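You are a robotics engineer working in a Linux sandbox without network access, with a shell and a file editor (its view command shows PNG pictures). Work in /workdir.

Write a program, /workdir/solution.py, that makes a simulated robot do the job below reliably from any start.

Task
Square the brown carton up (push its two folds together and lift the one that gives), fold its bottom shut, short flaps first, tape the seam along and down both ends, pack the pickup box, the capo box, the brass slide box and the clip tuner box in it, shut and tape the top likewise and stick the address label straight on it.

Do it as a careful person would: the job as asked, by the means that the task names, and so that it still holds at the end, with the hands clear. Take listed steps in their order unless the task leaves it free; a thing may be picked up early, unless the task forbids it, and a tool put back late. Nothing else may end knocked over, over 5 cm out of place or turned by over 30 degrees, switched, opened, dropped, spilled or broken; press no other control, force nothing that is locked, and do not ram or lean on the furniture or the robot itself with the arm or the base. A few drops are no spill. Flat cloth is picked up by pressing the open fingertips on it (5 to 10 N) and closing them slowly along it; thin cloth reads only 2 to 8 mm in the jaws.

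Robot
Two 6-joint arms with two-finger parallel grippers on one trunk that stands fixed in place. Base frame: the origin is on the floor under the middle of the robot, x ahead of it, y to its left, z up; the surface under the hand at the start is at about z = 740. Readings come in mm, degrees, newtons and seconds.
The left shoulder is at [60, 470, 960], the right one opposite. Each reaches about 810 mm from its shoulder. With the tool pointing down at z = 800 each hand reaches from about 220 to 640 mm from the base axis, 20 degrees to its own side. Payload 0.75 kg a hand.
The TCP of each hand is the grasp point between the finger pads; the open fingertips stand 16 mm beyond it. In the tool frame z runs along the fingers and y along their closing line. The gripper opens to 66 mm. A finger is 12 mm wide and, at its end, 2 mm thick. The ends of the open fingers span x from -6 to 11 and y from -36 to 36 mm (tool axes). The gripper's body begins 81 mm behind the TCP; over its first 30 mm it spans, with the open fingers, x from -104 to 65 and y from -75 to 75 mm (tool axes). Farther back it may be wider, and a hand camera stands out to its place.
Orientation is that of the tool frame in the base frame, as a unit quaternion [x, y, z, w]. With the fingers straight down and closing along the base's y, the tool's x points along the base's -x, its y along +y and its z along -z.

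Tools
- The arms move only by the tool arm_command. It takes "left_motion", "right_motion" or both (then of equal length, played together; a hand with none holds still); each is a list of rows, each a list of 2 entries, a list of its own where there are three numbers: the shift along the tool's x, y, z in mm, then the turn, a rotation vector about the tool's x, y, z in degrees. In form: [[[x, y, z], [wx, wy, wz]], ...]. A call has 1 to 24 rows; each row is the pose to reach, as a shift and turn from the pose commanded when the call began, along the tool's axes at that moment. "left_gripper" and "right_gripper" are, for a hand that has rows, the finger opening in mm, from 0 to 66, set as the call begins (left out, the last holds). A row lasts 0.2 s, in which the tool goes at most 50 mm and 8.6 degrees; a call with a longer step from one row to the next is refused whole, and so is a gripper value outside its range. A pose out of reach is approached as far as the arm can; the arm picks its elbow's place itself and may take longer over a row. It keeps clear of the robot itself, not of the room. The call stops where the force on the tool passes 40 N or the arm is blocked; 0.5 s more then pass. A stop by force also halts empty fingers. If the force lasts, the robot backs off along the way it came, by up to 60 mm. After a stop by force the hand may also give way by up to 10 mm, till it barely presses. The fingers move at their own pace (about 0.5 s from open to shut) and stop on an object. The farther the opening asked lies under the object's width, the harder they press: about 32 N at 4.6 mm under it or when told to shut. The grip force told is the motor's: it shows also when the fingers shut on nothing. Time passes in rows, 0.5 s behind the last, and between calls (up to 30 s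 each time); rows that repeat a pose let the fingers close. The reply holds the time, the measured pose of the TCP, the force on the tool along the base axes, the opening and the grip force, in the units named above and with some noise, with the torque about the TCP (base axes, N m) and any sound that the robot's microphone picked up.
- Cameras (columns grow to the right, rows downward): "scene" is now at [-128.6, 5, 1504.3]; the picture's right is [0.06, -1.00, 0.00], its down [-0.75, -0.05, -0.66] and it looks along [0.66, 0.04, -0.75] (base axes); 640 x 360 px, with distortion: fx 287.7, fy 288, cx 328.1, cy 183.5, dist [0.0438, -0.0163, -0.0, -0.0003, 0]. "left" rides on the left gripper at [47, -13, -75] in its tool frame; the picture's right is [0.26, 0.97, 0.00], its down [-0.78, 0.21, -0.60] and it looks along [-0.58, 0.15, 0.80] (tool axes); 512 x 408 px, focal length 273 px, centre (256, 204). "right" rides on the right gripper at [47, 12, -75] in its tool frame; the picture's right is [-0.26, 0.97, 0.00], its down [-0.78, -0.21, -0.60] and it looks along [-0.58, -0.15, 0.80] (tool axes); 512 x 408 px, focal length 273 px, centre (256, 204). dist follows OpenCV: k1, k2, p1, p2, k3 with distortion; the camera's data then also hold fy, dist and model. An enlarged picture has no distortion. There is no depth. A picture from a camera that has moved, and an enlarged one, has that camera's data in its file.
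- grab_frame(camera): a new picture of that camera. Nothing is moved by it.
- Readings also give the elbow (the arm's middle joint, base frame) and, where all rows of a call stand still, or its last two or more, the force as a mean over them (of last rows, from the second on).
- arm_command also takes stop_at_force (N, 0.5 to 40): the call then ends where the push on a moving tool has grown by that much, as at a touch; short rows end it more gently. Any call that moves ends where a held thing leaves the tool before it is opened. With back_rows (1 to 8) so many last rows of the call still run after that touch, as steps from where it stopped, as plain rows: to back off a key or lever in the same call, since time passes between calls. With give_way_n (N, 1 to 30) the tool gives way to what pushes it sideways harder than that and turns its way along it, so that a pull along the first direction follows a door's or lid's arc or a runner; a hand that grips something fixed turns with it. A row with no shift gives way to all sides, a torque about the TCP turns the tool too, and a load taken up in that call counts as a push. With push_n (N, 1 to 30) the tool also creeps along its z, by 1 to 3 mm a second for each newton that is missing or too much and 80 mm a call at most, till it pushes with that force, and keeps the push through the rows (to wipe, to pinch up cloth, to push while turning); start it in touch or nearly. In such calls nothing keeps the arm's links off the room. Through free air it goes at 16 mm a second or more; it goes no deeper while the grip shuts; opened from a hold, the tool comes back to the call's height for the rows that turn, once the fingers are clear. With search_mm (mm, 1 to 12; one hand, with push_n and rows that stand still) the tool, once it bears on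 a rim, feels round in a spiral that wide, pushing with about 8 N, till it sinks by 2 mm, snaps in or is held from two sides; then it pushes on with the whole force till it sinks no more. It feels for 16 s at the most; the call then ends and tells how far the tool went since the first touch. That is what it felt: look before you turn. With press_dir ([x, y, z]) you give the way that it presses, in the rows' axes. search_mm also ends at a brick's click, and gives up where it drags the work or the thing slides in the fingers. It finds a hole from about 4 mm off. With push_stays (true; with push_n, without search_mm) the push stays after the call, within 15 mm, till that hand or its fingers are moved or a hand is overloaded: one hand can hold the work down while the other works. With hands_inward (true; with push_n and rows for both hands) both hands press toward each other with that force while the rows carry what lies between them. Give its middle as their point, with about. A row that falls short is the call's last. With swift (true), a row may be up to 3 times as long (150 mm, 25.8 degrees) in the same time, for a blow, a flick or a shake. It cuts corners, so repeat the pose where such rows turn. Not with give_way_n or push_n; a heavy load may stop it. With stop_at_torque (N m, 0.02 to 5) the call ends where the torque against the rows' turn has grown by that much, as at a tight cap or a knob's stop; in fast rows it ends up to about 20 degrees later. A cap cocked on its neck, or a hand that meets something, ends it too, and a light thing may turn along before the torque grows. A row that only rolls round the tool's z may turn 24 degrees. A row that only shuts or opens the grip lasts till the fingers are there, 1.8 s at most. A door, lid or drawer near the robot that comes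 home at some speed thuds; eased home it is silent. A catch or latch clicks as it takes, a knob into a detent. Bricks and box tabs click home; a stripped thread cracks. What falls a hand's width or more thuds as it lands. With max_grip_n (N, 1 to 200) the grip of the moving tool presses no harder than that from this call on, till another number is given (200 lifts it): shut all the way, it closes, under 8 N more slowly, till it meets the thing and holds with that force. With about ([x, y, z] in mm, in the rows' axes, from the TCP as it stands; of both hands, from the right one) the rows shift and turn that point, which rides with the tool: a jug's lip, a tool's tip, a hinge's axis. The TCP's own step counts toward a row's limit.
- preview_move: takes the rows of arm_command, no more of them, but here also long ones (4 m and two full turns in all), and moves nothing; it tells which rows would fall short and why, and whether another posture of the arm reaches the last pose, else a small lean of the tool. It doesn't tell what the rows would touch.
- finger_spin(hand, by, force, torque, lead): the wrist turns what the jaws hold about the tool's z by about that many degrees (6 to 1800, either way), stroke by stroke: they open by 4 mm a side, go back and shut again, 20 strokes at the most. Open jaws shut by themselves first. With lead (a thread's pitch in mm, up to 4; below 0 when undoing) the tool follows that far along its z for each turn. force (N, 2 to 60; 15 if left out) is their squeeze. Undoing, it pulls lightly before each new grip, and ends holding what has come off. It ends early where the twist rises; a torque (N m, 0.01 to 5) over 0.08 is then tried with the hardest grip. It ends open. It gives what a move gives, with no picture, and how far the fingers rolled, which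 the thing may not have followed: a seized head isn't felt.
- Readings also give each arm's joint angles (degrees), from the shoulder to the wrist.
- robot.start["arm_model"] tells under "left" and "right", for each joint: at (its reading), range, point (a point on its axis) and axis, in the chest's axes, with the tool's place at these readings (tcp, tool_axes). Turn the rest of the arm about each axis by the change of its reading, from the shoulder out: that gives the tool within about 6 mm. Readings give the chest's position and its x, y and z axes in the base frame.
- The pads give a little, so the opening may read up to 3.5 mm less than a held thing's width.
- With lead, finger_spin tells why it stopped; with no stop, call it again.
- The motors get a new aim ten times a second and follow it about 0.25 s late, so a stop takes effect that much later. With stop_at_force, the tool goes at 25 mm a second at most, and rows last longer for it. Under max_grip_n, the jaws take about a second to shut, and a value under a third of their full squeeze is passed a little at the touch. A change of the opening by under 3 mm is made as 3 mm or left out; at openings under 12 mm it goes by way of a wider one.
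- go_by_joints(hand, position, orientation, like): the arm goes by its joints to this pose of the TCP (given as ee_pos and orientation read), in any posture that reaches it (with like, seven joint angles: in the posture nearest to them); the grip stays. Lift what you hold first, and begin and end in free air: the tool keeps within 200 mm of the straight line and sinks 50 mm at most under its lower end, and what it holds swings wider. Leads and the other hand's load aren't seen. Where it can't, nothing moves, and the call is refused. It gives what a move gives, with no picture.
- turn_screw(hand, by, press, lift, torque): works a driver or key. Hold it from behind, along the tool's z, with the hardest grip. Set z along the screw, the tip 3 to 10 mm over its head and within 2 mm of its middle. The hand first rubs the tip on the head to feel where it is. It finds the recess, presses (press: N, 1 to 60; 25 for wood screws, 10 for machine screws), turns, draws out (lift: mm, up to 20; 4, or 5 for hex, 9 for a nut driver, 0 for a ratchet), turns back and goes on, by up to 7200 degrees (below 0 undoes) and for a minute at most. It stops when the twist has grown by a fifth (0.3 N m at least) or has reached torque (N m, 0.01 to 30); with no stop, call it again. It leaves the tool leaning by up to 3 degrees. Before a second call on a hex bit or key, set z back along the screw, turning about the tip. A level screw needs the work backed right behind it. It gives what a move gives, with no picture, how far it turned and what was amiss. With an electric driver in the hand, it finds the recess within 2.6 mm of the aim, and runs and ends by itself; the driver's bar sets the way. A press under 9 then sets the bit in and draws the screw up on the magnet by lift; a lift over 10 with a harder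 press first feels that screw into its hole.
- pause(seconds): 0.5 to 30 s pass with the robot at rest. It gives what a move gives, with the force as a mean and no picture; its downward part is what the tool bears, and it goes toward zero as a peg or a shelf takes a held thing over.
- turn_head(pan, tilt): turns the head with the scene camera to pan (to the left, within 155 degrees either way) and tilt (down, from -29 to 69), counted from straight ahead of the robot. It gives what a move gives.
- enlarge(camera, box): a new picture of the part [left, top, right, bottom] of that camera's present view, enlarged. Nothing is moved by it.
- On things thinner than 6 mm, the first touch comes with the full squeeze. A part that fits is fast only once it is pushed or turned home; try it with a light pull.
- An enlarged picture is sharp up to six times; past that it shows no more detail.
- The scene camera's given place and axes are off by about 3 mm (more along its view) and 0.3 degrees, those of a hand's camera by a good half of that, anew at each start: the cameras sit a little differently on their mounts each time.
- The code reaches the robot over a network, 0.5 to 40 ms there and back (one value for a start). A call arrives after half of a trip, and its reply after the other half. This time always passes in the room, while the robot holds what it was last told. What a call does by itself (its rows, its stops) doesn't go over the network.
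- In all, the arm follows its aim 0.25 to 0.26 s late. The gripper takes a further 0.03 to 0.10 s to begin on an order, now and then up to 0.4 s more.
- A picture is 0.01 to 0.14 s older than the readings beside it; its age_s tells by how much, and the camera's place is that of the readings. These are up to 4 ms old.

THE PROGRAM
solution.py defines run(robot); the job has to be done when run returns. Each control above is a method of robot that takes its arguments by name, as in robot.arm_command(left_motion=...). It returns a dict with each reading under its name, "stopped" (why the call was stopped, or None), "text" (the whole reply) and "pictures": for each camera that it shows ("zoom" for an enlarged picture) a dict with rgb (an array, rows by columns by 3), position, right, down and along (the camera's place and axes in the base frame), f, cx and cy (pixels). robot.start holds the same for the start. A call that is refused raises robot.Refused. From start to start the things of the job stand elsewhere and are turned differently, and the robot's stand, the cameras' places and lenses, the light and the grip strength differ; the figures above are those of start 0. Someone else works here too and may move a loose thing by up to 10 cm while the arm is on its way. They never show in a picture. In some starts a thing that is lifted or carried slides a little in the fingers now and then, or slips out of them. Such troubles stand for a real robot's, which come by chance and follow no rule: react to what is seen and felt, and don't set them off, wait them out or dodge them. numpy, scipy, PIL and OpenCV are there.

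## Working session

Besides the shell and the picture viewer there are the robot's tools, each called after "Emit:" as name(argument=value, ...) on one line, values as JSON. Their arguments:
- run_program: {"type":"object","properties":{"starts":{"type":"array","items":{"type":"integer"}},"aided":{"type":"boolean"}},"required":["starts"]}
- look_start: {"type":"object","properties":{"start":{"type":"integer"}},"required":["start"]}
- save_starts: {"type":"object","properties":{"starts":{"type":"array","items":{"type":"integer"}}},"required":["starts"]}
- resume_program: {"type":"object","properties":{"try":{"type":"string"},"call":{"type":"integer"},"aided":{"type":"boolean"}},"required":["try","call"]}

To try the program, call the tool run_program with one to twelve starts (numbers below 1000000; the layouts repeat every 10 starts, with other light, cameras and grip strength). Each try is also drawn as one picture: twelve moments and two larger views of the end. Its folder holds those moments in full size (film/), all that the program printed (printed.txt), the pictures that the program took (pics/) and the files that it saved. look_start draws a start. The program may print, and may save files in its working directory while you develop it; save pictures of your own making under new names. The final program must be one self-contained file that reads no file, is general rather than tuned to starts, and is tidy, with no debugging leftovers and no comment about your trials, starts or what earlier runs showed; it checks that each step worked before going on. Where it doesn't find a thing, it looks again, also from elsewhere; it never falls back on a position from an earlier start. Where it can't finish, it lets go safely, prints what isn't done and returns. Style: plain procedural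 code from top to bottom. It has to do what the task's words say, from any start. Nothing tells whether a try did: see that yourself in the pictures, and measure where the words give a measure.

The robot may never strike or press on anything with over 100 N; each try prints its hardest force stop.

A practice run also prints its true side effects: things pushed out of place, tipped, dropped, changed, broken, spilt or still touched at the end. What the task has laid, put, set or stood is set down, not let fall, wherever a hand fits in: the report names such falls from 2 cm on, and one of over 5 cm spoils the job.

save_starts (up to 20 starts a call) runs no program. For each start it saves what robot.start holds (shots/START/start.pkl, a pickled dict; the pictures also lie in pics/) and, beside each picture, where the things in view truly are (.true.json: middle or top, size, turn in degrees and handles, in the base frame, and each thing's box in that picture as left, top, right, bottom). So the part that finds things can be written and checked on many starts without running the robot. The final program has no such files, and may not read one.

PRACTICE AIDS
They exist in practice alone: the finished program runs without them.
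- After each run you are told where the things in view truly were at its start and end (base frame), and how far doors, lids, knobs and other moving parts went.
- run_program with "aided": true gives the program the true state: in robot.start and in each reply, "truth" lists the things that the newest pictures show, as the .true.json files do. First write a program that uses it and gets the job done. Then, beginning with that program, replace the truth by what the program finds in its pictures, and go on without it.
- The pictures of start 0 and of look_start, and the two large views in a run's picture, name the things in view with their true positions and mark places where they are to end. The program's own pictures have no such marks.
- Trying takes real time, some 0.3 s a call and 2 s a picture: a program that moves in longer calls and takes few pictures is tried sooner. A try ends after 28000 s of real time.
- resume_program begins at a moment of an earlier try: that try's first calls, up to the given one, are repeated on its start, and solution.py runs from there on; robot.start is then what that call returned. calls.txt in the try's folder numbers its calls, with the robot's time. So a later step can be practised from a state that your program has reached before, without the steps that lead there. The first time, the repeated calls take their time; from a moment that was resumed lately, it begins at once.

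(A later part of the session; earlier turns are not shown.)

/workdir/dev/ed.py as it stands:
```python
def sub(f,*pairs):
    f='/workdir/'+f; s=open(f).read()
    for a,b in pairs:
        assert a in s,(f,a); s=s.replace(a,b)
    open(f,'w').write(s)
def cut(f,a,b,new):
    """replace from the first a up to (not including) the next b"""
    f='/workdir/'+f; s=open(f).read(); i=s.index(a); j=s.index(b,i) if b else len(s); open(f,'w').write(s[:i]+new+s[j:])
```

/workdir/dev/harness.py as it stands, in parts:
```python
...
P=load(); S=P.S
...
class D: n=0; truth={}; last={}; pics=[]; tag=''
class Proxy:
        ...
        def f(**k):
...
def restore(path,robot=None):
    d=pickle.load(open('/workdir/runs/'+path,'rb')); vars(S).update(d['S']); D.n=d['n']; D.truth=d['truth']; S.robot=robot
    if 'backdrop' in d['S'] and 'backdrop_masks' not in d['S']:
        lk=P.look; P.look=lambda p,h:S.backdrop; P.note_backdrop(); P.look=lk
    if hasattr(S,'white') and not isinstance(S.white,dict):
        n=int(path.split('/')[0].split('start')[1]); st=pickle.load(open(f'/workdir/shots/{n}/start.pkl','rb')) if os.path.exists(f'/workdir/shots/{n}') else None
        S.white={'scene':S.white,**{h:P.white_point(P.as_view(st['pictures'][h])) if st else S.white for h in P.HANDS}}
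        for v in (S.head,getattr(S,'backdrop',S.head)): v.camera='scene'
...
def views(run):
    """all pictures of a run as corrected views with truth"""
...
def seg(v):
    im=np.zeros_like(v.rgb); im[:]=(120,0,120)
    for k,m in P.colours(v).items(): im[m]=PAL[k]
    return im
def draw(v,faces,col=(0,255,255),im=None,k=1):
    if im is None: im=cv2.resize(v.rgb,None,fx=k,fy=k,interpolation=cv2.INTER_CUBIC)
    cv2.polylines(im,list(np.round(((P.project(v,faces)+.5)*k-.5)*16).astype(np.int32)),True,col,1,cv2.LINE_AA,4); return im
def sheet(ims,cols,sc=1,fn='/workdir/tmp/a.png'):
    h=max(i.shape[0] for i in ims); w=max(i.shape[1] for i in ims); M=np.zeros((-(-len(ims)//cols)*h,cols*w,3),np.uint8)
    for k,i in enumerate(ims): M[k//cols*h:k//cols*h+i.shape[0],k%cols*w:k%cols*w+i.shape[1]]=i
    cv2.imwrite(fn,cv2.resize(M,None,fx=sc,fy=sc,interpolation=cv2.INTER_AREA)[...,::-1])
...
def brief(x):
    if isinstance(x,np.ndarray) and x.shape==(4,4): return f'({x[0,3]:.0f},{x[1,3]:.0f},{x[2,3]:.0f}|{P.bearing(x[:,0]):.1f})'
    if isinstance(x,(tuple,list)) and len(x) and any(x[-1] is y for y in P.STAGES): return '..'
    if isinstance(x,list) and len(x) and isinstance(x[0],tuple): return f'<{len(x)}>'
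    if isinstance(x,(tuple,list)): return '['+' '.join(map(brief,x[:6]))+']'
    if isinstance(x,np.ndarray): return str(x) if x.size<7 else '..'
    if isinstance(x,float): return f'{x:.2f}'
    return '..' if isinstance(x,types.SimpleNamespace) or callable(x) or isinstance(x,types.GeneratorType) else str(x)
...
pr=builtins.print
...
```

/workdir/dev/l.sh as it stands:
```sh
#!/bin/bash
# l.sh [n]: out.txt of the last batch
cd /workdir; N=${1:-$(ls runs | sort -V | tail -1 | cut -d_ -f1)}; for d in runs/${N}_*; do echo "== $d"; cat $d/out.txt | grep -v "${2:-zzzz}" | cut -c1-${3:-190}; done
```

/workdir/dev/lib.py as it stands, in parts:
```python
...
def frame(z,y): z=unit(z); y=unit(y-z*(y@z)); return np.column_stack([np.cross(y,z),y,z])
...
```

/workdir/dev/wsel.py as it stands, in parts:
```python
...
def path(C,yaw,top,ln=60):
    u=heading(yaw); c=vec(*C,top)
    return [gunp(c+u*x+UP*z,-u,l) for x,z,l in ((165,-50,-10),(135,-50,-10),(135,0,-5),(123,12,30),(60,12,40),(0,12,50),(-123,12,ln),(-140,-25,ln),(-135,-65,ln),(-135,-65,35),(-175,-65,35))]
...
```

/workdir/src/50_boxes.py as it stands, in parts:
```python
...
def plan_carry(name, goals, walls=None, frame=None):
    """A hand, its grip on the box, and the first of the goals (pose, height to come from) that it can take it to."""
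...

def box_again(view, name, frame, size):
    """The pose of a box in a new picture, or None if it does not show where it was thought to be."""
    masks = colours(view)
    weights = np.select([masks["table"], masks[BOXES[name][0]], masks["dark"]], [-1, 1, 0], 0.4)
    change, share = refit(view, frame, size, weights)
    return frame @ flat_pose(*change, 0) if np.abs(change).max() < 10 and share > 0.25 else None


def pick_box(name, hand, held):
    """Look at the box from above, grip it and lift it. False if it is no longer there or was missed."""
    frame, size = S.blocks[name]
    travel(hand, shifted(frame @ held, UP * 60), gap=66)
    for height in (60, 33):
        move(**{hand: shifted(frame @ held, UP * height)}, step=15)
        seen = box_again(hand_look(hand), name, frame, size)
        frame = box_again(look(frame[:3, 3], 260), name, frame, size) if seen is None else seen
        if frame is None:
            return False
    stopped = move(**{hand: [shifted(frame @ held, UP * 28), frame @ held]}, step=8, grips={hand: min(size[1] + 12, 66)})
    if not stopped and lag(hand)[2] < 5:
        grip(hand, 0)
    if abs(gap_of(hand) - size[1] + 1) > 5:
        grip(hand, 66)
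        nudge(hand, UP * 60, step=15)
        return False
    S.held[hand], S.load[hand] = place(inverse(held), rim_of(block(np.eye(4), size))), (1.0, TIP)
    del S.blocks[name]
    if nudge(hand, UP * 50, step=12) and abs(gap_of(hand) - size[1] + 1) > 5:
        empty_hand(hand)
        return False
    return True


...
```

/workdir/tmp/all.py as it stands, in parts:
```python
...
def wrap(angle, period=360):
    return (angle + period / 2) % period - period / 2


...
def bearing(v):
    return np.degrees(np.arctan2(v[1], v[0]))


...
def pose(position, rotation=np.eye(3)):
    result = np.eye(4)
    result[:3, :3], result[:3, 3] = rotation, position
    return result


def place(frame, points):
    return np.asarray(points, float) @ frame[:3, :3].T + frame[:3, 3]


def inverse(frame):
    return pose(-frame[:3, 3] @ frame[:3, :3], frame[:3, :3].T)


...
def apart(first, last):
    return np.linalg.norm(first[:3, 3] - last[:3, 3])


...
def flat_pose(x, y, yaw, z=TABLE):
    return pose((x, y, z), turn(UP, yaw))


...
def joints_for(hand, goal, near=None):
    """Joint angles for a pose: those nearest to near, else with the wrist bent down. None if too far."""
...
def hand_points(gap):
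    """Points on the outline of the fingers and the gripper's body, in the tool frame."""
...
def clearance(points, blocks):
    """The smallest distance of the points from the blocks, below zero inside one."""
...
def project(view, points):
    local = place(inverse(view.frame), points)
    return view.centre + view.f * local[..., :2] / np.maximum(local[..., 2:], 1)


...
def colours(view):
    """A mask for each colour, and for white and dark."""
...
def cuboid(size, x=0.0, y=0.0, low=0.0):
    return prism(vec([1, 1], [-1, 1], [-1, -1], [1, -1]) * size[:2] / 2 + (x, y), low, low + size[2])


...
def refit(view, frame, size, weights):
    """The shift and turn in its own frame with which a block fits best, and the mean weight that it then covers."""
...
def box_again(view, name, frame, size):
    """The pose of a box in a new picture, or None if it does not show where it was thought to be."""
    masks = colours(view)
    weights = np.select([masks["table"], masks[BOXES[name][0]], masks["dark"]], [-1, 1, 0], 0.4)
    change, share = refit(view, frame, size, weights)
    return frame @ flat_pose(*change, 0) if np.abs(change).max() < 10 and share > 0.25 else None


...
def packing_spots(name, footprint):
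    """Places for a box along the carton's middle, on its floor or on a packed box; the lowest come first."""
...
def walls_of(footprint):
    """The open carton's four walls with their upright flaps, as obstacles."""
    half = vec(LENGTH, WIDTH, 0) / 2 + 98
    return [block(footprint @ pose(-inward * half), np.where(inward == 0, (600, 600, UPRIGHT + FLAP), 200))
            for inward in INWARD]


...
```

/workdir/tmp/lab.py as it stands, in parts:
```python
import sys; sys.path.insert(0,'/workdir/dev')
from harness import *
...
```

Emit:
run_program(starts=[111,112,113,114,115,118,119], aided=true)

```text
start 111: the program ran to its end; ended at 1473 s after 640 calls; force stops 0; side effects: none; picture: runs/103_start111/film.png
truly, at the start (base frame, mm): brown carton middle [394.0, 128.0, 742.0], turned -119.0 degrees; pickup box middle [364.0, 333.0, 758.0], turned -177.0 degrees; brown carton inside top [355.0, 149.0, 828.0], turned -119.0 degrees; capo box middle [449.0, -220.0, 753.0], turned 6.0 degrees; brass slide box middle [232.0, 295.0, 757.0], turned -11.0 degrees; clip tuner box middle [233.0, -230.0, 755.0], turned -13.0 degrees; address label middle [399.0, 473.0, 815.0], turned -66.0 degrees; brown carton back wall middle [313.0, -21.0, 752.0], turned to 178.0 degrees (shut 90.0, open 0.0); brown carton back top flap middle [395.0, -66.0, 752.0], turned to 0.0 degrees (shut 90.0, open 0.0); label feeder middle [422.0, 483.0, 777.0], turned -66.0 degrees; brown carton back bottom flap middle [230.0, 24.0, 752.0], turned to 0.0 degrees (shut 90.0, open 0.0); brown carton left bottom flap middle [332.0, 202.0, 749.0], turned to 0.0 degrees (shut 90.0, open 0.0); brown carton front top flap middle [477.0, 83.0, 742.0], turned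 to 0.0 degrees (shut 90.0, open 0.0); brown carton left wall middle [411.0, 159.0, 749.0], turned to 2.0 degrees (shut 90.0, open 0.0); brown carton left top flap middle [490.0, 116.0, 749.0], turned to 0.0 degrees (shut 90.0, open 0.0); brown carton front bottom flap middle [312.0, 173.0, 742.0], turned to 0.0 degrees (shut 90.0, open 0.0)
truly, at the end (base frame, mm): brown carton middle [457.0, 11.0, 792.0], turned -39.0 degrees; address label middle [432.0, -23.0, 845.0], turned -133.0 degrees; red tape gun middle [396.0, -392.0, 769.0], turned -10.0 degrees
truly, parts that move: brown carton back wall turns from 90 (shut) to 0 (open) degrees: 178 at the start, 45 to 178 on the way, 90.5 at the end; brown carton back top flap turns from 90 (shut) to 0 (open) degrees: 0 at the start, -3.4 to 90.3 on the way, 89.9 at the end; brown carton back bottom flap turns from 90 (shut) to 0 (open) degrees: 0 at the start, -2.1 to 90.3 on the way, 90 at the end; brown carton left bottom flap turns from 90 (shut) to 0 (open) degrees: 0 at the start, -0.1 to 119.4 on the way, 89.7 at the end; brown carton front top flap turns from 90 (shut) to 0 (open) degrees: 0 at the start, -1.4 to 90.3 on the way, 90.2 at the end; brown carton left wall turns from 90 (shut) to 0 (open) degrees: 2 at the start, 2 to 135 on the way, 89.5 at the end; brown carton left top flap turns from 90 (shut) to 0 (open) degrees: 0 at the start, 0 to 106.4 on the way, 90 at the end; brown carton front bottom flap turns from 90 (shut) to 0 (open) degrees: 0 at the start, 0 to 90.3 on the way, 90 at the end

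start 112: the program ran to its end; ended at 1252 s after 748 calls; force stops 0; side effects: none; picture: runs/103_start112/film.png
truly, at the start (base frame, mm): brown carton middle [420.0, 72.0, 742.0], turned -101.0 degrees; pickup box middle [352.0, 341.0, 758.0], turned -57.0 degrees; brown carton inside top [377.0, 80.0, 828.0], turned -101.0 degrees; capo box middle [453.0, -356.0, 753.0], turned -169.0 degrees; brass slide box middle [680.0, 151.0, 757.0], turned -177.0 degrees; clip tuner box middle [350.0, -269.0, 755.0], turned -77.0 degrees; address label middle [565.0, 333.0, 815.0], turned -66.0 degrees; brown carton back wall middle [389.0, -95.0, 752.0], turned to 178.0 degrees (shut 90.0, open 0.0); brown carton back bottom flap middle [297.0, -78.0, 752.0], turned to 0.0 degrees (shut 90.0, open 0.0); brown carton back top flap middle [482.0, -113.0, 752.0], turned to 0.0 degrees (shut 90.0, open 0.0); brown carton front bottom flap middle [328.0, 89.0, 742.0], turned to 0.0 degrees (shut 90.0, open 0.0); brown carton left bottom flap middle [338.0, 123.0, 749.0], turned to 0.0 degrees (shut 90.0, open 0.0); brown carton left wall middle [427.0, 106.0, 749.0], turned to 2.0 degrees (shut 90.0, open 0.0); label feeder middle [589.0, 344.0, 777.0], turned -66.0 degrees; brown carton front top flap middle [513.0, 54.0, 742.0], turned to 0.0 degrees (shut 90.0, open 0.0); brown carton left top flap middle [515.0, 90.0, 749.0], turned to 0.0 degrees (shut 90.0, open 0.0)
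truly, at the end (base frame, mm): brown carton middle [492.0, -13.0, 792.0], turned -100.0 degrees; brass slide box middle [397.0, -40.0, 790.0], turned 80.0 degrees; clip tuner box middle [342.0, -301.0, 755.0], turned -180.0 degrees; red tape gun middle [533.0, -488.0, 769.0], turned -1.0 degrees
truly, parts that move: brown carton back wall turns from 90 (shut) to 0 (open) degrees: 178 at the start, 45 to 178 on the way, 90.3 at the end; brown carton back bottom flap turns from 90 (shut) to 0 (open) degrees: 0 at the start, -2.2 to 90.3 on the way, 90 at the end; brown carton back top flap turns from 90 (shut) to 0 (open) degrees: 0 at the start, -3.9 to 3.2 on the way, 1.2 at the end; brown carton front bottom flap turns from 90 (shut) to 0 (open) degrees: 0 at the start, 0 to 90.3 on the way, 90.1 at the end; brown carton left bottom flap turns from 90 (shut) to 0 (open) degrees: 0 at the start, 0 to 119.9 on the way, 89.8 at the end; brown carton left wall turns from 90 (shut) to 0 (open) degrees: 2 at the start, 2 to 135 on the way, 89.7 at the end; brown carton front top flap turns from 90 (shut) to 0 (open) degrees: 0 at the start, -3.3 to 3.2 on the way, 0.3 at the end; brown carton left top flap turns from 90 (shut) to 0 (open) degrees: 0 at the start, 0 to 0 on the way, 0 at the end

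start 113: the program ran to its end; ended at 1368 s after 795 calls; force stops 0; side effects: none; picture: runs/103_start113/film.png
truly, at the start (base frame, mm): brown carton middle [440.0, 135.0, 742.0], turned -90.0 degrees; pickup box middle [465.0, 320.0, 758.0], turned -2.0 degrees; brown carton inside top [395.0, 135.0, 828.0], turned -90.0 degrees; capo box middle [465.0, -218.0, 753.0], turned 2.0 degrees; brass slide box middle [353.0, 358.0, 757.0], turned -42.0 degrees; clip tuner box middle [340.0, -225.0, 755.0], turned 4.0 degrees; address label middle [475.0, 440.0, 815.0], turned -90.0 degrees; label feeder middle [501.0, 440.0, 777.0], turned -90.0 degrees; brown carton left wall middle [440.0, 170.0, 749.0], turned to 2.0 degrees (shut 90.0, open 0.0); brown carton left top flap middle [530.0, 170.0, 749.0], turned to 0.0 degrees (shut 90.0, open 0.0); brown carton back bottom flap middle [346.0, -35.0, 752.0], turned to 0.0 degrees (shut 90.0, open 0.0); brown carton left bottom flap middle [350.0, 170.0, 749.0], turned to 0.0 degrees (shut 90.0, open 0.0); brown carton front top flap middle [534.0, 135.0, 742.0], turned to 0.0 degrees (shut 90.0, open 0.0); brown carton back wall middle [440.0, -35.0, 752.0], turned to 178.0 degrees (shut 90.0, open 0.0); brown carton front bottom flap middle [346.0, 135.0, 742.0], turned to 0.0 degrees (shut 90.0, open 0.0); brown carton back top flap middle [534.0, -35.0, 752.0], turned to 0.0 degrees (shut 90.0, open 0.0)
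truly, at the end (base frame, mm): brown carton middle [489.0, -14.0, 792.0], turned -101.0 degrees; brass slide box middle [395.0, -43.0, 790.0], turned 79.0 degrees; clip tuner box middle [356.0, -309.0, 755.0], turned 6.0 degrees; address label middle [475.0, 440.0, 815.0], turned -90.0 degrees; label feeder middle [501.0, 440.0, 777.0], turned -90.0 degrees; red tape gun middle [466.0, -354.0, 769.0], turned 9.0 degrees
truly, parts that move: brown carton left wall turns from 90 (shut) to 0 (open) degrees: 2 at the start, 2 to 135 on the way, 89.6 at the end; brown carton left top flap turns from 90 (shut) to 0 (open) degrees: 0 at the start, 0 to 0 on the way, 0 at the end; brown carton back bottom flap turns from 90 (shut) to 0 (open) degrees: 0 at the start, -1.5 to 90.3 on the way, 90.1 at the end; brown carton left bottom flap turns from 90 (shut) to 0 (open) degrees: 0 at the start, 0 to 118.8 on the way, 89.8 at the end; brown carton front top flap turns from 90 (shut) to 0 (open) degrees: 0 at the start, -2.5 to 2.6 on the way, 0.3 at the end; brown carton back wall turns from 90 (shut) to 0 (open) degrees: 178 at the start, 45 to 178 on the way, 90.4 at the end; brown carton front bottom flap turns from 90 (shut) to 0 (open) degrees: 0 at the start, 0 to 90.3 on the way, 90.1 at the end; brown carton back top flap turns from 90 (shut) to 0 (open) degrees: 0 at the start, -4.3 to 4.7 on the way, 0.5 at the end

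start 114: the program ran to its end; ended at 1627 s after 755 calls; force stops 1, the hardest at 43 N; side effects: none; picture: runs/103_start114/film.png
truly, at the start (base frame, mm): brown carton middle [371.0, 101.0, 742.0], turned -91.0 degrees; pickup box middle [402.0, 328.0, 758.0], turned -13.0 degrees; brown carton inside top [326.0, 102.0, 828.0], turned -91.0 degrees; capo box middle [461.0, -228.0, 753.0], turned 4.0 degrees; brass slide box middle [346.0, 428.0, 757.0], turned 152.0 degrees; clip tuner box middle [343.0, -226.0, 755.0], turned 158.0 degrees; address label middle [558.0, 421.0, 815.0], turned -121.0 degrees; brown carton back bottom flap middle [274.0, -67.0, 752.0], turned to 0.0 degrees (shut 90.0, open 0.0); brown carton back wall middle [368.0, -68.0, 752.0], turned to 178.0 degrees (shut 90.0, open 0.0); brown carton front bottom flap middle [277.0, 103.0, 742.0], turned to 0.0 degrees (shut 90.0, open 0.0); brown carton left bottom flap middle [281.0, 138.0, 749.0], turned to 0.0 degrees (shut 90.0, open 0.0); brown carton left wall middle [371.0, 137.0, 749.0], turned to 2.0 degrees (shut 90.0, open 0.0); brown carton back top flap middle [461.0, -70.0, 752.0], turned to 0.0 degrees (shut 90.0, open 0.0); brown carton front top flap middle [465.0, 100.0, 742.0], turned to 0.0 degrees (shut 90.0, open 0.0); brown carton left top flap middle [461.0, 135.0, 749.0], turned to 0.0 degrees (shut 90.0, open 0.0); label feeder middle [581.0, 408.0, 777.0], turned -121.0 degrees
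truly, at the end (base frame, mm): brown carton middle [451.0, 11.0, 792.0], turned -38.0 degrees; address label middle [427.0, -24.0, 846.0], turned -128.0 degrees; red tape gun middle [499.0, -388.0, 769.0], turned 22.0 degrees
truly, parts that move: brown carton back bottom flap turns from 90 (shut) to 0 (open) degrees: 0 at the start, -2.5 to 90.3 on the way, 90 at the end; brown carton back wall turns from 90 (shut) to 0 (open) degrees: 178 at the start, 45 to 178 on the way, 90.4 at the end; brown carton front bottom flap turns from 90 (shut) to 0 (open) degrees: 0 at the start, 0 to 90.3 on the way, 90 at the end; brown carton left bottom flap turns from 90 (shut) to 0 (open) degrees: 0 at the start, 0 to 119.7 on the way, 89.7 at the end; brown carton left wall turns from 90 (shut) to 0 (open) degrees: 2 at the start, 2 to 135 on the way, 89.6 at the end; brown carton back top flap turns from 90 (shut) to 0 (open) degrees: 0 at the start, -3.9 to 90.3 on the way, 89.9 at the end; brown carton front top flap turns from 90 (shut) to 0 (open) degrees: 0 at the start, -1.8 to 90.3 on the way, 90.2 at the end; brown carton left top flap turns from 90 (shut) to 0 (open) degrees: 0 at the start, 0 to 107 on the way, 90 at the end

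start 115: the program ran to its end; ended at 1449 s after 649 calls; force stops 0; side effects: none; picture: runs/103_start115/film.png
truly, at the start (base frame, mm): brown carton middle [490.0, 135.0, 742.0], turned -90.0 degrees; pickup box middle [515.0, 320.0, 758.0], turned -2.0 degrees; brown carton inside top [445.0, 135.0, 828.0], turned -90.0 degrees; capo box middle [515.0, -218.0, 753.0], turned 2.0 degrees; brass slide box middle [379.0, 356.0, 757.0], turned -10.0 degrees; clip tuner box middle [390.0, -225.0, 755.0], turned 4.0 degrees; address label middle [525.0, 440.0, 815.0], turned -90.0 degrees; label feeder middle [551.0, 440.0, 777.0], turned -90.0 degrees; brown carton left bottom flap middle [400.0, 170.0, 749.0], turned to 0.0 degrees (shut 90.0, open 0.0); brown carton left wall middle [490.0, 170.0, 749.0], turned to 2.0 degrees (shut 90.0, open 0.0); brown carton back bottom flap middle [396.0, -35.0, 752.0], turned to 0.0 degrees (shut 90.0, open 0.0); brown carton front bottom flap middle [396.0, 135.0, 742.0], turned to 0.0 degrees (shut 90.0, open 0.0); brown carton left top flap middle [580.0, 170.0, 749.0], turned to 0.0 degrees (shut 90.0, open 0.0); brown carton back wall middle [490.0, -35.0, 752.0], turned to 178.0 degrees (shut 90.0, open 0.0); brown carton front top flap middle [584.0, 135.0, 742.0], turned to 0.0 degrees (shut 90.0, open 0.0); brown carton back top flap middle [584.0, -35.0, 752.0], turned to 0.0 degrees (shut 90.0, open 0.0)
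truly, at the end (base frame, mm): brown carton middle [453.0, 11.0, 792.0], turned -38.0 degrees; address label middle [425.0, -19.0, 845.0], turned -130.0 degrees; label feeder middle [551.0, 440.0, 777.0], turned -90.0 degrees
truly, parts that move: brown carton left bottom flap turns from 90 (shut) to 0 (open) degrees: 0 at the start, 0 to 119.6 on the way, 89.7 at the end; brown carton left wall turns from 90 (shut) to 0 (open) degrees: 2 at the start, 2 to 135 on the way, 89.6 at the end; brown carton back bottom flap turns from 90 (shut) to 0 (open) degrees: 0 at the start, -1.5 to 90.3 on the way, 90 at the end; brown carton front bottom flap turns from 90 (shut) to 0 (open) degrees: 0 at the start, 0 to 90.3 on the way, 90 at the end; brown carton left top flap turns from 90 (shut) to 0 (open) degrees: 0 at the start, 0 to 106.2 on the way, 89.9 at the end; brown carton back wall turns from 90 (shut) to 0 (open) degrees: 178 at the start, 45 to 178 on the way, 90.4 at the end; brown carton front top flap turns from 90 (shut) to 0 (open) degrees: 0 at the start, -2.1 to 90.3 on the way, 90.2 at the end; brown carton back top flap turns from 90 (shut) to 0 (open) degrees: 0 at the start, -1.7 to 90.3 on the way, 89.9 at the end

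start 118: the program ran to its end; ended at 600 s after 528 calls; force stops 0; side effects: none; picture: runs/103_start118/film.png
truly, at the start (base frame, mm): brown carton middle [340.0, 135.0, 742.0], turned -90.0 degrees; pickup box middle [365.0, 320.0, 758.0], turned -2.0 degrees; brown carton inside top [295.0, 135.0, 828.0], turned -90.0 degrees; capo box middle [365.0, -218.0, 753.0], turned 2.0 degrees; brass slide box middle [241.0, 356.0, 757.0], turned -155.0 degrees; clip tuner box middle [240.0, -225.0, 755.0], turned 4.0 degrees; address label middle [375.0, 440.0, 815.0], turned -90.0 degrees; brown carton back bottom flap middle [246.0, -35.0, 752.0], turned to 0.0 degrees (shut 90.0, open 0.0); brown carton back wall middle [340.0, -35.0, 752.0], turned to 178.0 degrees (shut 90.0, open 0.0); brown carton back top flap middle [434.0, -35.0, 752.0], turned to 0.0 degrees (shut 90.0, open 0.0); brown carton front bottom flap middle [246.0, 135.0, 742.0], turned to 0.0 degrees (shut 90.0, open 0.0); label feeder middle [401.0, 440.0, 777.0], turned -90.0 degrees; brown carton left bottom flap middle [250.0, 170.0, 749.0], turned to 0.0 degrees (shut 90.0, open 0.0); brown carton left wall middle [340.0, 170.0, 749.0], turned to 2.0 degrees (shut 90.0, open 0.0); brown carton front top flap middle [434.0, 135.0, 742.0], turned to 0.0 degrees (shut 90.0, open 0.0); brown carton left top flap middle [430.0, 170.0, 749.0], turned to 0.0 degrees (shut 90.0, open 0.0)
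truly, at the end (base frame, mm): brown carton middle [340.0, 135.0, 742.0], turned -90.0 degrees; pickup box middle [440.0, 323.0, 758.0], turned 0.0 degrees; brown carton inside top [295.0, 135.0, 828.0], turned -90.0 degrees; brass slide box middle [258.0, 425.0, 757.0], turned -180.0 degrees; address label middle [375.0, 440.0, 815.0], turned -90.0 degrees; label feeder middle [401.0, 440.0, 777.0], turned -90.0 degrees; red tape gun middle [364.0, -356.0, 769.0], turned 10.0 degrees
truly, parts that move: brown carton back bottom flap turns from 90 (shut) to 0 (open) degrees: 0 at the start, 0 to 0 on the way, 0 at the end; brown carton back wall turns from 90 (shut) to 0 (open) degrees: 178 at the start, 178 to 178 on the way, 178 at the end; brown carton back top flap turns from 90 (shut) to 0 (open) degrees: 0 at the start, 0 to 0 on the way, 0 at the end; brown carton front bottom flap turns from 90 (shut) to 0 (open) degrees: 0 at the start, 0 to 0 on the way, 0 at the end; brown carton left bottom flap turns from 90 (shut) to 0 (open) degrees: 0 at the start, 0 to 0 on the way, 0 at the end; brown carton left wall turns from 90 (shut) to 0 (open) degrees: 2 at the start, 2 to 2 on the way, 2 at the end; brown carton front top flap turns from 90 (shut) to 0 (open) degrees: 0 at the start, 0 to 0 on the way, 0 at the end; brown carton left top flap turns from 90 (shut) to 0 (open) degrees: 0 at the start, 0 to 0 on the way, 0 at the end

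start 119: the program ran to its end; ended at 2304 s after 1097 calls; force stops 8, the hardest at 49 N; side effects: none; picture: runs/103_start119/film.png
truly, at the start (base frame, mm): pickup box middle [424.0, 334.0, 758.0], turned 10.0 degrees; brown carton inside top [382.0, 98.0, 828.0], turned -90.0 degrees; capo box middle [505.0, -227.0, 753.0], turned 5.0 degrees; brass slide box middle [317.0, 352.0, 757.0], turned 159.0 degrees; clip tuner box middle [310.0, -243.0, 755.0], turned -8.0 degrees; address label middle [582.0, 398.0, 815.0], turned -91.0 degrees; brown carton back bottom flap middle [331.0, -72.0, 752.0], turned to 0.0 degrees (shut 90.0, open 0.0); brown carton back wall middle [425.0, -73.0, 752.0], turned to 178.0 degrees (shut 90.0, open 0.0); brown carton left bottom flap middle [337.0, 133.0, 749.0], turned to 0.0 degrees (shut 90.0, open 0.0); brown carton left wall middle [427.0, 132.0, 749.0], turned to 2.0 degrees (shut 90.0, open 0.0); brown carton front bottom flap middle [333.0, 98.0, 742.0], turned to 0.0 degrees (shut 90.0, open 0.0); brown carton left top flap middle [517.0, 132.0, 749.0], turned to 0.0 degrees (shut 90.0, open 0.0); brown carton back top flap middle [519.0, -74.0, 752.0], turned to 0.0 degrees (shut 90.0, open 0.0); brown carton front top flap middle [520.0, 96.0, 742.0], turned to 0.0 degrees (shut 90.0, open 0.0); label feeder middle [608.0, 398.0, 777.0], turned -91.0 degrees
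truly, at the end (base frame, mm): brown carton middle [448.0, 11.0, 792.0], turned -38.0 degrees; address label middle [426.0, -23.0, 845.0], turned -132.0 degrees
truly, parts that move: brown carton back bottom flap turns from 90 (shut) to 0 (open) degrees: 0 at the start, -1.5 to 90.3 on the way, 90 at the end; brown carton back wall turns from 90 (shut) to 0 (open) degrees: 178 at the start, 45 to 178 on the way, 90.4 at the end; brown carton left bottom flap turns from 90 (shut) to 0 (open) degrees: 0 at the start, 0 to 116.5 on the way, 89.7 at the end; brown carton left wall turns from 90 (shut) to 0 (open) degrees: 2 at the start, 2 to 135 on the way, 89.6 at the end; brown carton front bottom flap turns from 90 (shut) to 0 (open) degrees: 0 at the start, 0 to 90.3 on the way, 90 at the end; brown carton left top flap turns from 90 (shut) to 0 (open) degrees: 0 at the start, 0 to 102.3 on the way, 89.9 at the end; brown carton back top flap turns from 90 (shut) to 0 (open) degrees: 0 at the start, -1.2 to 90.3 on the way, 89.9 at the end; brown carton front top flap turns from 90 (shut) to 0 (open) degrees: 0 at the start, -2.5 to 90.3 on the way, 90.2 at the end
```

```bash
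cd /workdir; dev/l.sh "" zzzz 330
```

```text
== runs/103_start111
72 s2 80:(pickup) 102:(capo) 123:(clip t) 145:drag_flat 154:drag_flat 163:open_tube(14)=None 178:open_tube(15)=[(384,90,740|-79.8) 94.79] 196:sway_tube(146) 206:sway_tube(145) rw=87 @[406 -56] -80.0
212 s3 
225 s4 228:short(0) 236:short(2) 244:long(3) 258:long(1) 268:hold_shut 274:take_gun 287:start_tape 295:end_tape 323:slide_gun 341:is_taped=True  @[ 348 -147] -36.0
348 s5 352:turn_over 
369 s6 374:(pickup) 400:(capo) 425:(brass ) 450:(clip t) 
471 s7 474:shift_carton 485:short(0) 493:short(2) 501:long(3) 516:long(1) 526:hold_shut 533:take_gun 545:start_tape 553:end_tape 573:is_taped=True  @[456  10] -39.0
580 s8 581:take_label 611:label_error=[10.1 -2.3  4. ] 613:label_error=[ 0.1 -2.6  1.8] 
621 s9 624:label_error=[ 0.9  2.3 -3.9] 
Done: the carton is packed, taped and labelled.
== runs/103_start112
71 s2 79:(pickup) 100:(clip t) 121:open_tube(14)=[(385,92,740|-79.9) 94.87] 139:sway_tube(146) 149:sway_tube(145)  @[408 -49] -79.0
155 s3 
168 s4 171:short(0) 179:short(2) 187:long(3) 201:long(1) 211:hold_shut 217:take_gun 231:start_tape 239:end_tape 264:is_taped=True  @[ 352 -140] -40.0
271 s5 275:turn_over 
292 s6 303:(pickup) 334:(capo) 365:(brass ) 389:(clip t) 398:(clip t) 407:(clip t) 416:(clip t) 425:(clip t) 434:(clip t) 443:(clip t) 452:(clip t) 461:(clip t) 470:(clip t) 479:(clip t) EXC pack_boxes>need 
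Trouble in the step 'pack the boxes': the boxes could not all be packed.
487 s6 492:(clip t) 501:(clip t) 510:(clip t) 519:(clip t) 528:(clip t) 537:(clip t) 546:(clip t) 555:(clip t) 564:(clip t) 573:(clip t) 582:(clip t) 591:(clip t) 600:(clip t) 609:(clip t) EXC pack_boxes>need 
Trouble in the step 'pack the boxes': the boxes could not all be packed.
617 s6 622:(clip t) 631:(clip t) 640:(clip t) 649:(clip t) 658:(clip t) 667:(clip t) 676:(clip t) 685:(clip t) 694:(clip t) 703:(clip t) 712:(clip t) 721:(clip t) 730:(clip t) 739:(clip t) EXC pack_boxes>need 
Trouble in the step 'pack the boxes': the boxes could not all be packed.
Not done: pack the boxes; shut and tape its top; lay the label on it; press the label down.
== runs/103_start113
72 s2 80:(pickup) 102:(capo) 123:(brass ) 144:drag_flat 153:open_tube(14)=[(389,98,740|-80.9) 91.46] 171:sway_tube(146) 181:sway_tube(145)  @[403 -41] -81.0
187 s3 
200 s4 203:short(0) 211:short(2) 219:long(3) 233:shift_carton 242:long(1) 252:hold_shut 258:take_gun 271:start_tape 279:end_tape 313:is_taped=True  @[ 365 -152] -37.0
320 s5 324:turn_over 
  [407] STOP stopped in row 13 (left hand): the held thing left the tool
  [407] heard : thud
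341 s6 346:(pickup) 372:(capo) 398:(brass ) 421:(brass ) 445:(clip t) 454:(clip t) 463:(clip t) 472:(clip t) 481:(clip t) 490:(clip t) 499:(clip t) 508:(clip t) 517:(clip t) 526:(clip t) EXC pack_boxes>need 
Trouble in the step 'pack the boxes': the boxes could not all be packed.
534 s6 539:(clip t) 548:(clip t) 557:(clip t) 566:(clip t) 575:(clip t) 584:(clip t) 593:(clip t) 602:(clip t) 611:(clip t) 620:(clip t) 629:(clip t) 638:(clip t) 647:(clip t) 656:(clip t) EXC pack_boxes>need 
Trouble in the step 'pack the boxes': the boxes could not all be packed.
664 s6 669:(clip t) 678:(clip t) 687:(clip t) 696:(clip t) 705:(clip t) 714:(clip t) 723:(clip t) 732:(clip t) 741:(clip t) 750:(clip t) 759:(clip t) 768:(clip t) 777:(clip t) 786:(clip t) EXC pack_boxes>need 
Trouble in the step 'pack the boxes': the boxes could not all be packed.
Not done: pack the boxes; shut and tape its top; lay the label on it; press the label down.
== runs/103_start114
  [243] STOP stopped in row 5 (right hand): at 43 N
72 s2 80:(pickup) 105:(capo) 127:(clip t) 138:(clip t) 151:(clip t) 162:(clip t) 175:(clip t) 188:(clip t) 199:(clip t) 210:(clip t) 223:(clip t) 236:(clip t) EXC square_carton>clear_zone  @[371 101] -91.0
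Trouble in the step 'square the carton up': no room could be made for the carton.
255 s2 263:(clip t) 285:open_tube(14)=[(379,87,740|-80.5) 96.38] 303:sway_tube(146) 313:sway_tube(145)  @[397 -47] -78.0
319 s3 
332 s4 335:short(0) 343:short(2) 351:long(3) 365:long(1) 375:hold_shut 381:take_gun 394:start_tape 402:end_tape 439:is_taped=True  @[ 355 -152] -36.0
446 s5 450:turn_over 
467 s6 472:(pickup) 498:(capo) 524:(brass ) 552:(clip t) 
571 s7 574:shift_carton 585:short(0) 593:short(2) 601:long(3) 616:long(1) 626:hold_shut 633:take_gun 646:start_tape 654:end_tape 689:is_taped=True  @[452   9] -39.0
696 s8 697:take_label 727:label_error=[4.3 0.4 0.8] 
736 s9 739:label_error=[2.4 1.9 0.2] 
Done: the carton is packed, taped and labelled.
== runs/103_start115
73 s2 81:(pickup) 102:(capo) 123:(brass ) 147:(clip t) 165:drag_flat 174:open_tube(14)=[(384,88,740|-79.9) 95.35] 192:sway_tube(146) 202:sway_tube(145)  @[410 -50] -80.0
208 s3 
221 s4 224:short(0) 232:short(2) 240:long(3) 254:long(1) 264:hold_shut 270:take_gun 283:start_tape 291:end_tape 324:is_taped=True  @[ 344 -132] -39.0
331 s5 335:turn_over 
352 s6 357:(pickup) 382:(capo) 406:(brass ) 434:(brass ) 459:(clip t) 
477 s7 480:shift_carton 491:short(0) 499:short(2) 507:long(3) 522:long(1) 532:hold_shut 539:take_gun 552:start_tape 560:end_tape 580:is_taped=True  @[453  11] -39.0
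587 s8 588:take_label 619:label_error=[ 4.4 -4.5  1.5] 621:label_error=[-0.7 -1.4  0. ] 
630 s9 633:label_error=[-1.6  3.4 -2.2] 
Done: the carton is packed, taped and labelled.
== runs/103_start118
72 s2 80:(pickup) 101:(capo) 122:(brass ) 143:(clip t) 154:(clip t) 165:(clip t) 176:(clip t) 187:(clip t) 198:(clip t) 209:(clip t) 220:(clip t) 229:(clip t) EXC square_carton>clear_zone  @[340 135] -90.0
Trouble in the step 'square the carton up': no room could be made for the carton.
243 s2 251:(clip t) 262:(clip t) 273:(clip t) 284:(clip t) 295:(clip t) 306:(clip t) 317:(clip t) 328:(clip t) 339:(clip t) 350:(clip t) 361:(clip t) 372:(clip t) EXC square_carton>clear_zone  @[340 135] -90.0
Trouble in the step 'square the carton up': no room could be made for the carton.
386 s2 394:(clip t) 405:(clip t) 416:(clip t) 425:(clip t) 436:(clip t) 447:(clip t) 458:(clip t) 469:(clip t) 480:(clip t) 491:(clip t) 502:(clip t) 513:(clip t) EXC square_carton>clear_zone  @[340 135] -90.0
Trouble in the step 'square the carton up': no room could be made for the carton.
Not done: square the carton up; stand it bottom up; shut and tape its bottom; turn it over; pack the boxes; shut and tape its top; lay the label on it; press the label down.
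== runs/103_start119
72 s2 80:(pickup) 101:(capo) 124:(brass ) 148:(clip t) 170:open_tube(14)=[(390,99,740|-80.6) 89.92] 188:sway_tube(146) 198:sway_tube(145)  @[411 -44] -76.0
204 s3 
  [372] right hand out of reach, approached as far as the arm can : row 1 (row 1: the arm would meet the robot's body; short by 7.0 mm and 0.0 degrees)
217 s4 220:short(0) 228:short(2) 236:long(3) 250:long(1) 260:hold_shut 266:take_gun 279:start_tape 287:end_tape 326:is_taped=False 331:hold_shut 337:take_gun 350:start_tape(9) 358:end_tape(9) EXC <lambda>>seal>tape_seam>put_gun_back>travel>need  @[ 326 -121] -38.0
Trouble in the step 'shut and tape its bottom': the right arm was stopped on its way: right hand out of reach, approached as far as the arm can.
412 s4 394:slide_gun 415:hold_shut 422:take_gun 435:start_tape 443:end_tape 475:slide_gun 490:is_taped=True  @[ 346 -139] -34.0
497 s5 501:turn_over 
  [529] STOP stopped in row 5 (left hand): at 48 N
  [543] STOP stopped in row 5 (left hand): at 49 N
  [557] STOP stopped in row 5 (left hand): at 48 N
  [571] STOP stopped in row 5 (left hand): at 47 N
  [585] STOP stopped in row 5 (left hand): at 47 N
  [599] STOP stopped in row 5 (left hand): at 49 N
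  [613] STOP stopped in row 5 (left hand): at 49 N
  [627] STOP stopped in row 5 (left hand): at 44 N
518 s6 523:(pickup) 537:(pickup) 551:(pickup) 565:(pickup) 579:(pickup) 593:(pickup) 607:(pickup) 621:(pickup) 635:(pickup) 660:(capo) 687:(capo) 715:(capo) 743:(capo) 770:(capo) EXC pack_boxes>need 
Trouble in the step 'pack the boxes': the boxes could not all be packed.
799 s6 804:(capo) 829:(brass ) 854:(clip t) 
873 s7 876:shift_carton 887:short(0) 895:short(2) 903:long(3) 918:long(1) 928:hold_shut 935:take_gun 948:start_tape 956:end_tape 979:slide_gun 985:is_taped=True  @[448   8] -38.0
992 s8 993:take_label 1068:label_error=[ 2.1 -3.7  3.1] 1070:label_error=[-0.2 -2.1  0.2] 
1078 s9 1081:label_error=[ 1.6  3.5 -4.4] 
Done: the carton is packed, taped and labelled.
```

```bash
cd /workdir; cat > tmp/bx.py <<'EOF'
import sys; sys.path.insert(0,'/workdir/dev')
from harness import *
from prog import *
ims=[]
for run,n,name in eval(sys.argv[1]):
    restore(f'{run}/ck_{n}_carry_box.pkl'); frame,size=S.blocks[name]
    for v in views(run):
        if n<v.n<=n+7:
            r=box_again(v,name,frame,size); t=v.truth.get(name+' box')
            pr(run,v.n,v.kind,brief(frame),size,'->',r if r is None else brief(r),t and (t['centre'],t['yaw']))
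            im=draw(v,place(frame,cuboid(size)))
            if r is not None: draw(v,place(r,cuboid(size)),(255,0,255),im); frame=r
            c=project(v,frame[:3,3]).astype(int).clip((130,130),np.array(im.shape[1::-1])-130); cut=lambda i:i[c[1]-130:c[1]+130,c[0]-130:c[0]+130]
            ims.append(np.vstack([cut(im),cut(seg(v))]))
sheet(ims,8,.62)
EOF
python3 tmp/bx.py "[('103_start112',389,'clip tuner'),('103_start113',445,'clip tuner'),('103_start114',127,'clip tuner'),('103_start118',143,'clip tuner'),('103_start119',523,'pickup')]"
```

```text
103_start112 392 right (338,-300,740|0.0) [68. 52. 30.] -> None ([342.0, -301.0, 755.0], -180.0)
103_start112 393 zoom (338,-300,740|0.0) [68. 52. 30.] -> None ([342.0, -301.0, 755.0], -180.0)
103_start112 396 zoom (338,-300,740|0.0) [68. 52. 30.] -> (338,-300,740|0.1) ([342.0, -301.0, 755.0], -180.0)
103_start113 448 right (356,-308,740|5.9) [68. 52. 30.] -> None ([356.0, -309.0, 755.0], 6.0)
103_start113 449 zoom (356,-308,740|5.9) [68. 52. 30.] -> None ([356.0, -309.0, 755.0], 6.0)
103_start113 452 zoom (356,-308,740|5.9) [68. 52. 30.] -> (356,-308,740|6.2) ([356.0, -309.0, 755.0], 6.0)
103_start114 131 right (346,-228,740|157.7) [68. 52. 30.] -> None ([343.0, -226.0, 755.0], 158.0)
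103_start114 132 zoom (346,-228,740|157.7) [68. 52. 30.] -> None ([343.0, -226.0, 755.0], 158.0)
103_start118 146 right (240,-227,740|2.5) [68. 52. 30.] -> (244,-227,740|4.2) ([240.0, -225.0, 755.0], 4.0)
103_start118 148 right (244,-227,740|4.2) [68. 52. 30.] -> None ([240.0, -225.0, 755.0], 4.0)
103_start118 149 zoom (244,-227,740|4.2) [68. 52. 30.] -> None ([240.0, -225.0, 755.0], 4.0)
103_start119 526 left (477,342,740|90.5) [95. 54. 36.] -> (478,338,740|90.5) ([481.0, 342.0, 758.0], 90.0)
103_start119 528 left (478,338,740|90.5) [95. 54. 36.] -> (479,336,740|90.5) ([481.0, 342.0, 758.0], 90.0)
```

View /workdir/tmp/a.png

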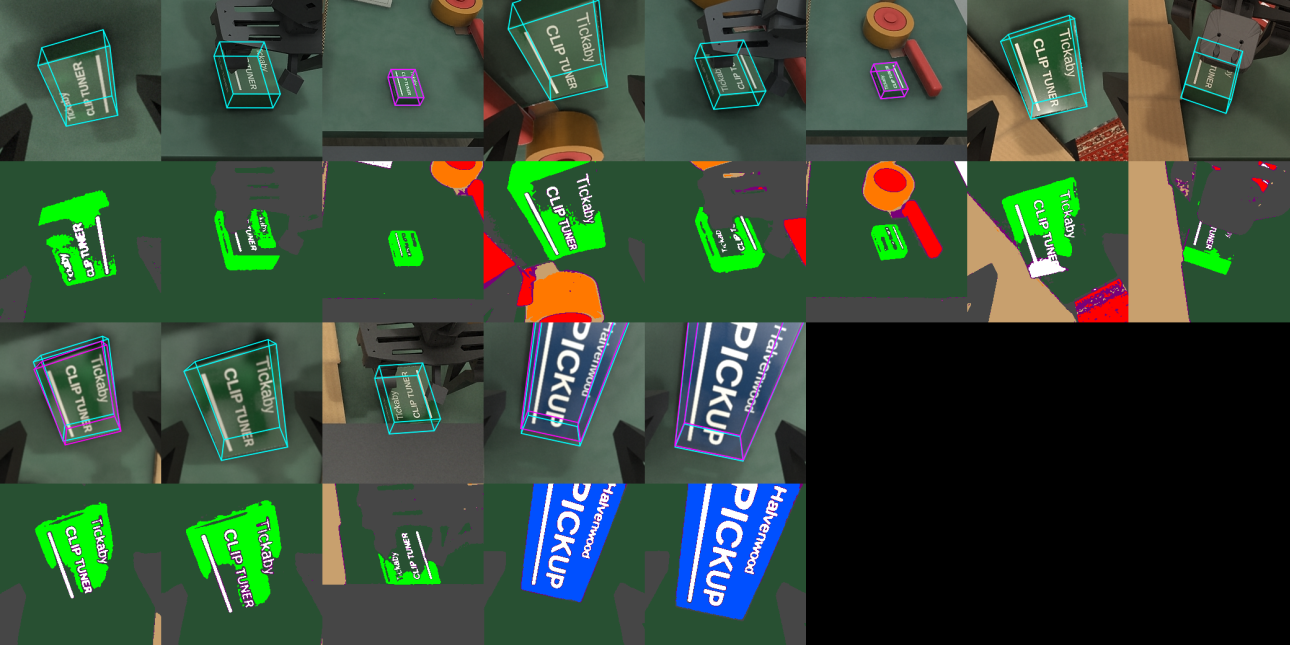

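```bash
cd /workdir; python3 - <<'EOF'
import sys; sys.path.insert(0,'/workdir/dev')
from ed import *
cut('src/50_boxes.py','def box_again','def pick_box','''def box_again(view, name, frame, size):
    """The pose of a box in a new picture, or None if it does not show where it was thought to be.

    Glare can take the colour from its top, so its white print counts as well.
    """
    masks = colours(view)
    coloured = np.any([masks[colour] for colour in COLOURS], axis=0)
    weights = np.select([masks[BOXES[name][0]] | masks["white"], coloured, masks["dark"]], [2, 0, 0.4], 1.2)
    change, share = refit(view, frame, size, weights)
    return frame @ flat_pose(*change, 0) if np.abs(change).max() < 10 and share > 0.7 else None


''')
EOF
cat > dev/reg_box.py <<'EOF'
import sys; sys.path.insert(0,'/workdir/dev')
from harness import *
from prog import *
rf=P.refit
def refit2(*a): D.r=rf(*a); return D.r
P.refit=refit2; res={k:[] for k in BOXES}; seen=set()
for d in sorted(sum((glob.glob(f'runs/{r}*') for r in sys.argv[1:]),[])):
    run=d[5:]; V=views(run)
    for c in glob.glob(d+'/ck_*_carry_box.pkl'):
        n=int(c.split('ck_')[1].split('_')[0]); restore(c[5:])
        for v in [v for v in V if n<v.n<=n+7 and v.kind in HANDS]:
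            name=min([k for k in S.unpacked],key=lambda k:apart(S.blocks[k][0],v.frame@pose(UP*150))); frame,size=S.blocks[name]; t=v.truth.get(name+' box')
            key=(run,name,tuple(np.round(v.frame[:3,3]/10)))
            if key in seen or not t: continue
            seen.add(key); r=box_again(v,name,frame,size); f=frame@flat_pose(*D.r[0],0); e=place(inverse(f),t['centre'])
            res[name].append([e[0],e[1],wrap(t['yaw']-bearing(f[:,0]),180),D.r[1],place(inverse(frame),t['centre'])[1]])
            if r is None or abs(e[1])>4.5 or D.r[1]<.9: pr(run,v.n,name,r is not None,np.array(res[name][-1]),D.r[0])
for k,v in res.items(): v=np.array(v); pr(k,len(v),'rms',np.sqrt((v**2).mean(0)),'max',abs(v).max(0),'share',v[:,3].min().round(2))
EOF
(python3 dev/reg_box.py 100_ > tmp/o1 & python3 dev/reg_box.py 103_ > tmp/o2; wait; cat tmp/o1 tmp/o2)
python3 - <<'EOF'
import sys; sys.path.insert(0,'/workdir/dev')
from harness import *
from prog import *
for run,n,name in (('103_start119',523,'pickup'),('103_start119',660,'capo'),('103_start119',804,'capo'),('103_start115',406,'brass slide'),('100_start107',361,'capo'),('103_start114',236,'clip tuner')):
    restore(f'{run}/ck_{n}_carry_box.pkl'); fp=S.blocks['carton'][0]
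    if n==236: pr(S.blocks[name][0]); continue
    h,held,goal,height=plan_carry(name,packing_spots(name,fp),walls_of(fp)); fr,size=S.blocks[name]
    pts=place(fr@held,hand_points(66))
    pr(run,n,h,held[:3,3],held[:3,2],brief(fr),brief(goal),{k:round(clearance(pts,[b])) for k,b in S.blocks.items() if clearance(pts,[b])<25},'walls',round(clearance(place(goal@held,hand_points(size[1]+8)),walls_of(fp))),'q',joints_for(h,fr@held).round(),joints_for(h,goal@held).round())
EOF
```

```text
100_start102 101 clip tuner True [ 2.8 -5.3  0.7  1.7 -3.6] [-0.   1.7 -0.3]
100_start102 103 clip tuner True [ 2.9 -5.2  0.7  1.7 -3.6] [-0.1  1.6 -0.2]
100_start103 490 brass slide True [ 5.9 -4.9 -0.1  1.8 -6.7] [-7.1 -2.   1.9]
100_start103 222 brass slide True [-5.7 -6.5 -0.3  1.8 -4.9] [ 1.4  1.5 -0.3]
100_start103 224 brass slide True [-5.7 -7.1 -0.6  1.8 -4.9] [ 1.4  2.2 -0. ]
100_start107 81 pickup True [-1.9  4.9 -0.1  1.9  6.8] [-0.6  1.9 -0.1]
100_start107 83 pickup True [-2.3  5.4 -0.2  1.8  6.8] [-0.2  1.4 -0. ]
100_start107 444 clip tuner True [ 3.2  6.2 -0.3  1.4  8. ] [-0.8  1.8  0.8]
100_start107 446 clip tuner True [ 2.8  6.  -0.8  1.4  8. ] [-0.3  2.   1.3]
100_start107 393 capo True [2.2 7.2 0.5 1.8 8.8] [-1.8  1.5  2.2]
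100_start107 395 capo True [0.8 7.1 0.5 1.8 8.8] [-0.3  1.7  2.1]
100_start107 466 clip tuner True [-0.7  6.9 -0.3  0.9  8.6] [0.6 1.7 1. ]
100_start107 469 clip tuner True [-3.   7.9  0.7  1.3  8.6] [ 2.8  0.7 -0. ]
100_start107 144 clip tuner True [1.2 7.8 1.2 1.4 7.1] [-0.  -0.7  0.6]
100_start107 146 clip tuner True [1.1 8.  1.6 1.3 7.1] [-0.  -0.9  0.2]
100_start107 367 capo True [-0.4  6.7 -0.   1.8  9.6] [-0.1  2.9  0.4]
100_start107 339 pickup True [3.  5.4 0.1 1.9 6.3] [1.8 0.9 0.3]
100_start107 341 pickup True [3.3 5.5 0.3 1.9 6.3] [1.5 0.8 0.1]
100_start107 102 capo True [0.7 7.9 0.4 1.9 8.7] [-0.4  0.9  1.4]
100_start107 104 capo True [0.5 7.5 0.2 1.9 8.7] [-0.2  1.2  1.6]
100_start109 126 brass slide True [-9.8 -6.4  0.9  1.8 -2.8] [2.9 3.7 0.5]
100_start109 128 brass slide True [-10.   -6.1   0.1   1.8  -2.8] [3.  3.6 1.3]
pickup 26 rms [4.9 2.8 0.3 1.9 3.1] max [11.3  5.5  0.7  2.   6.8] share 1.71
capo 36 rms [2.9 3.4 0.4 1.8 4.4] max [8.6 7.9 1.4 1.9 9.6] share 1.76
brass slide 22 rms [4.9 3.7 0.7 1.7 3.6] max [10.   7.1  1.9  1.9  6.7] share 1.45
clip tuner 30 rms [2.5 3.7 0.7 1.4 3.8] max [4.4 8.  1.9 1.8 8.6] share 0.93
103_start111 377 pickup True [-1.4  4.8  0.8  1.9  2.9] [ 0.9 -1.8  0. ]
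103_start111 379 pickup True [-0.6  4.8  1.1  1.9  2.9] [ 0.1 -1.8 -0.2]
103_start112 103 clip tuner True [-1.4 -5.1  0.3  1.8 -3.5] [ 0.8  1.6 -1.2]
103_start112 105 clip tuner True [-1.3 -5.2  0.6  1.8 -3.5] [ 0.8  1.7 -1.5]
pickup 26 rms [2.7 2.2 0.4 1.9 2.3] max [7.  4.8 1.1 1.9 3.9] share 1.72
capo 34 rms [2.  2.8 0.5 1.9 3.1] max [4.3 4.3 1.6 1.9 6.3] share 1.72
brass slide 24 rms [3.7 2.1 1.  1.6 2.1] max [8.5 3.8 2.9 1.9 4.7] share 1.02
clip tuner 28 rms [2.7 2.5 1.  1.4 2. ] max [5.3 5.2 2.3 1.8 4.1] share 1.0
103_start119 523 left [13.3  0.  29. ] [ 0.  0. -1.] (477,342,740|90.5) (413,55,747|-100.7) {'table': 13, 'feeder': 4, 'pickup': 8} walls 7 q [ 16.  32. 103.  -0.  45. 107.] [ 52.  52.  62.  -0.  66. -49.]
103_start119 660 right [13.3  0.  22. ] [ 0.  0. -1.] (442,-280,740|-0.3) (393,-51,747|79.3) {'table': 6, 'capo': 10} walls 7 q [26. 35. 98. -0. 47. 26.] [ 52.  52.  62.   0.  66. -27.]
103_start119 804 right [-6.5  0.  20.6] [ 0.4  0.  -0.9] (470,-283,740|-6.1) (418,66,783|79.6) {'table': 2, 'capo': 10} walls 7 q [ 32.  30. 114. -42.  22.  75.] [ 53.  55.  53.  14.  51. -33.]
103_start115 406 left [-6.5  0.  25.6] [ 0.4  0.  -0.9] (360,380,740|46.5) (396,-45,747|-100.5) {'table': 7, 'brass slide': 18} walls 7 q [ 33.  21. 134. -51.  30. 125.] [ 51.  57.  57.  24.  53. -62.]
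100_start107 361 right [13.3  0.  22. ] [ 0.  0. -1.] (281,-324,740|-0.4) (394,-54,747|80.0) {'table': 6, 'capo': 10, 'handle': 11} walls 7 q [ 32.  16. 136.   0.  27.  32.] [ 52.  52.  62.   0.  66. -28.]
[[  -0.9   -0.4    0.   345.8]
 [   0.4   -0.9    0.  -227.5]
 [   0.     0.     1.   740. ]
 [   0.     0.     0.     1. ]]
```

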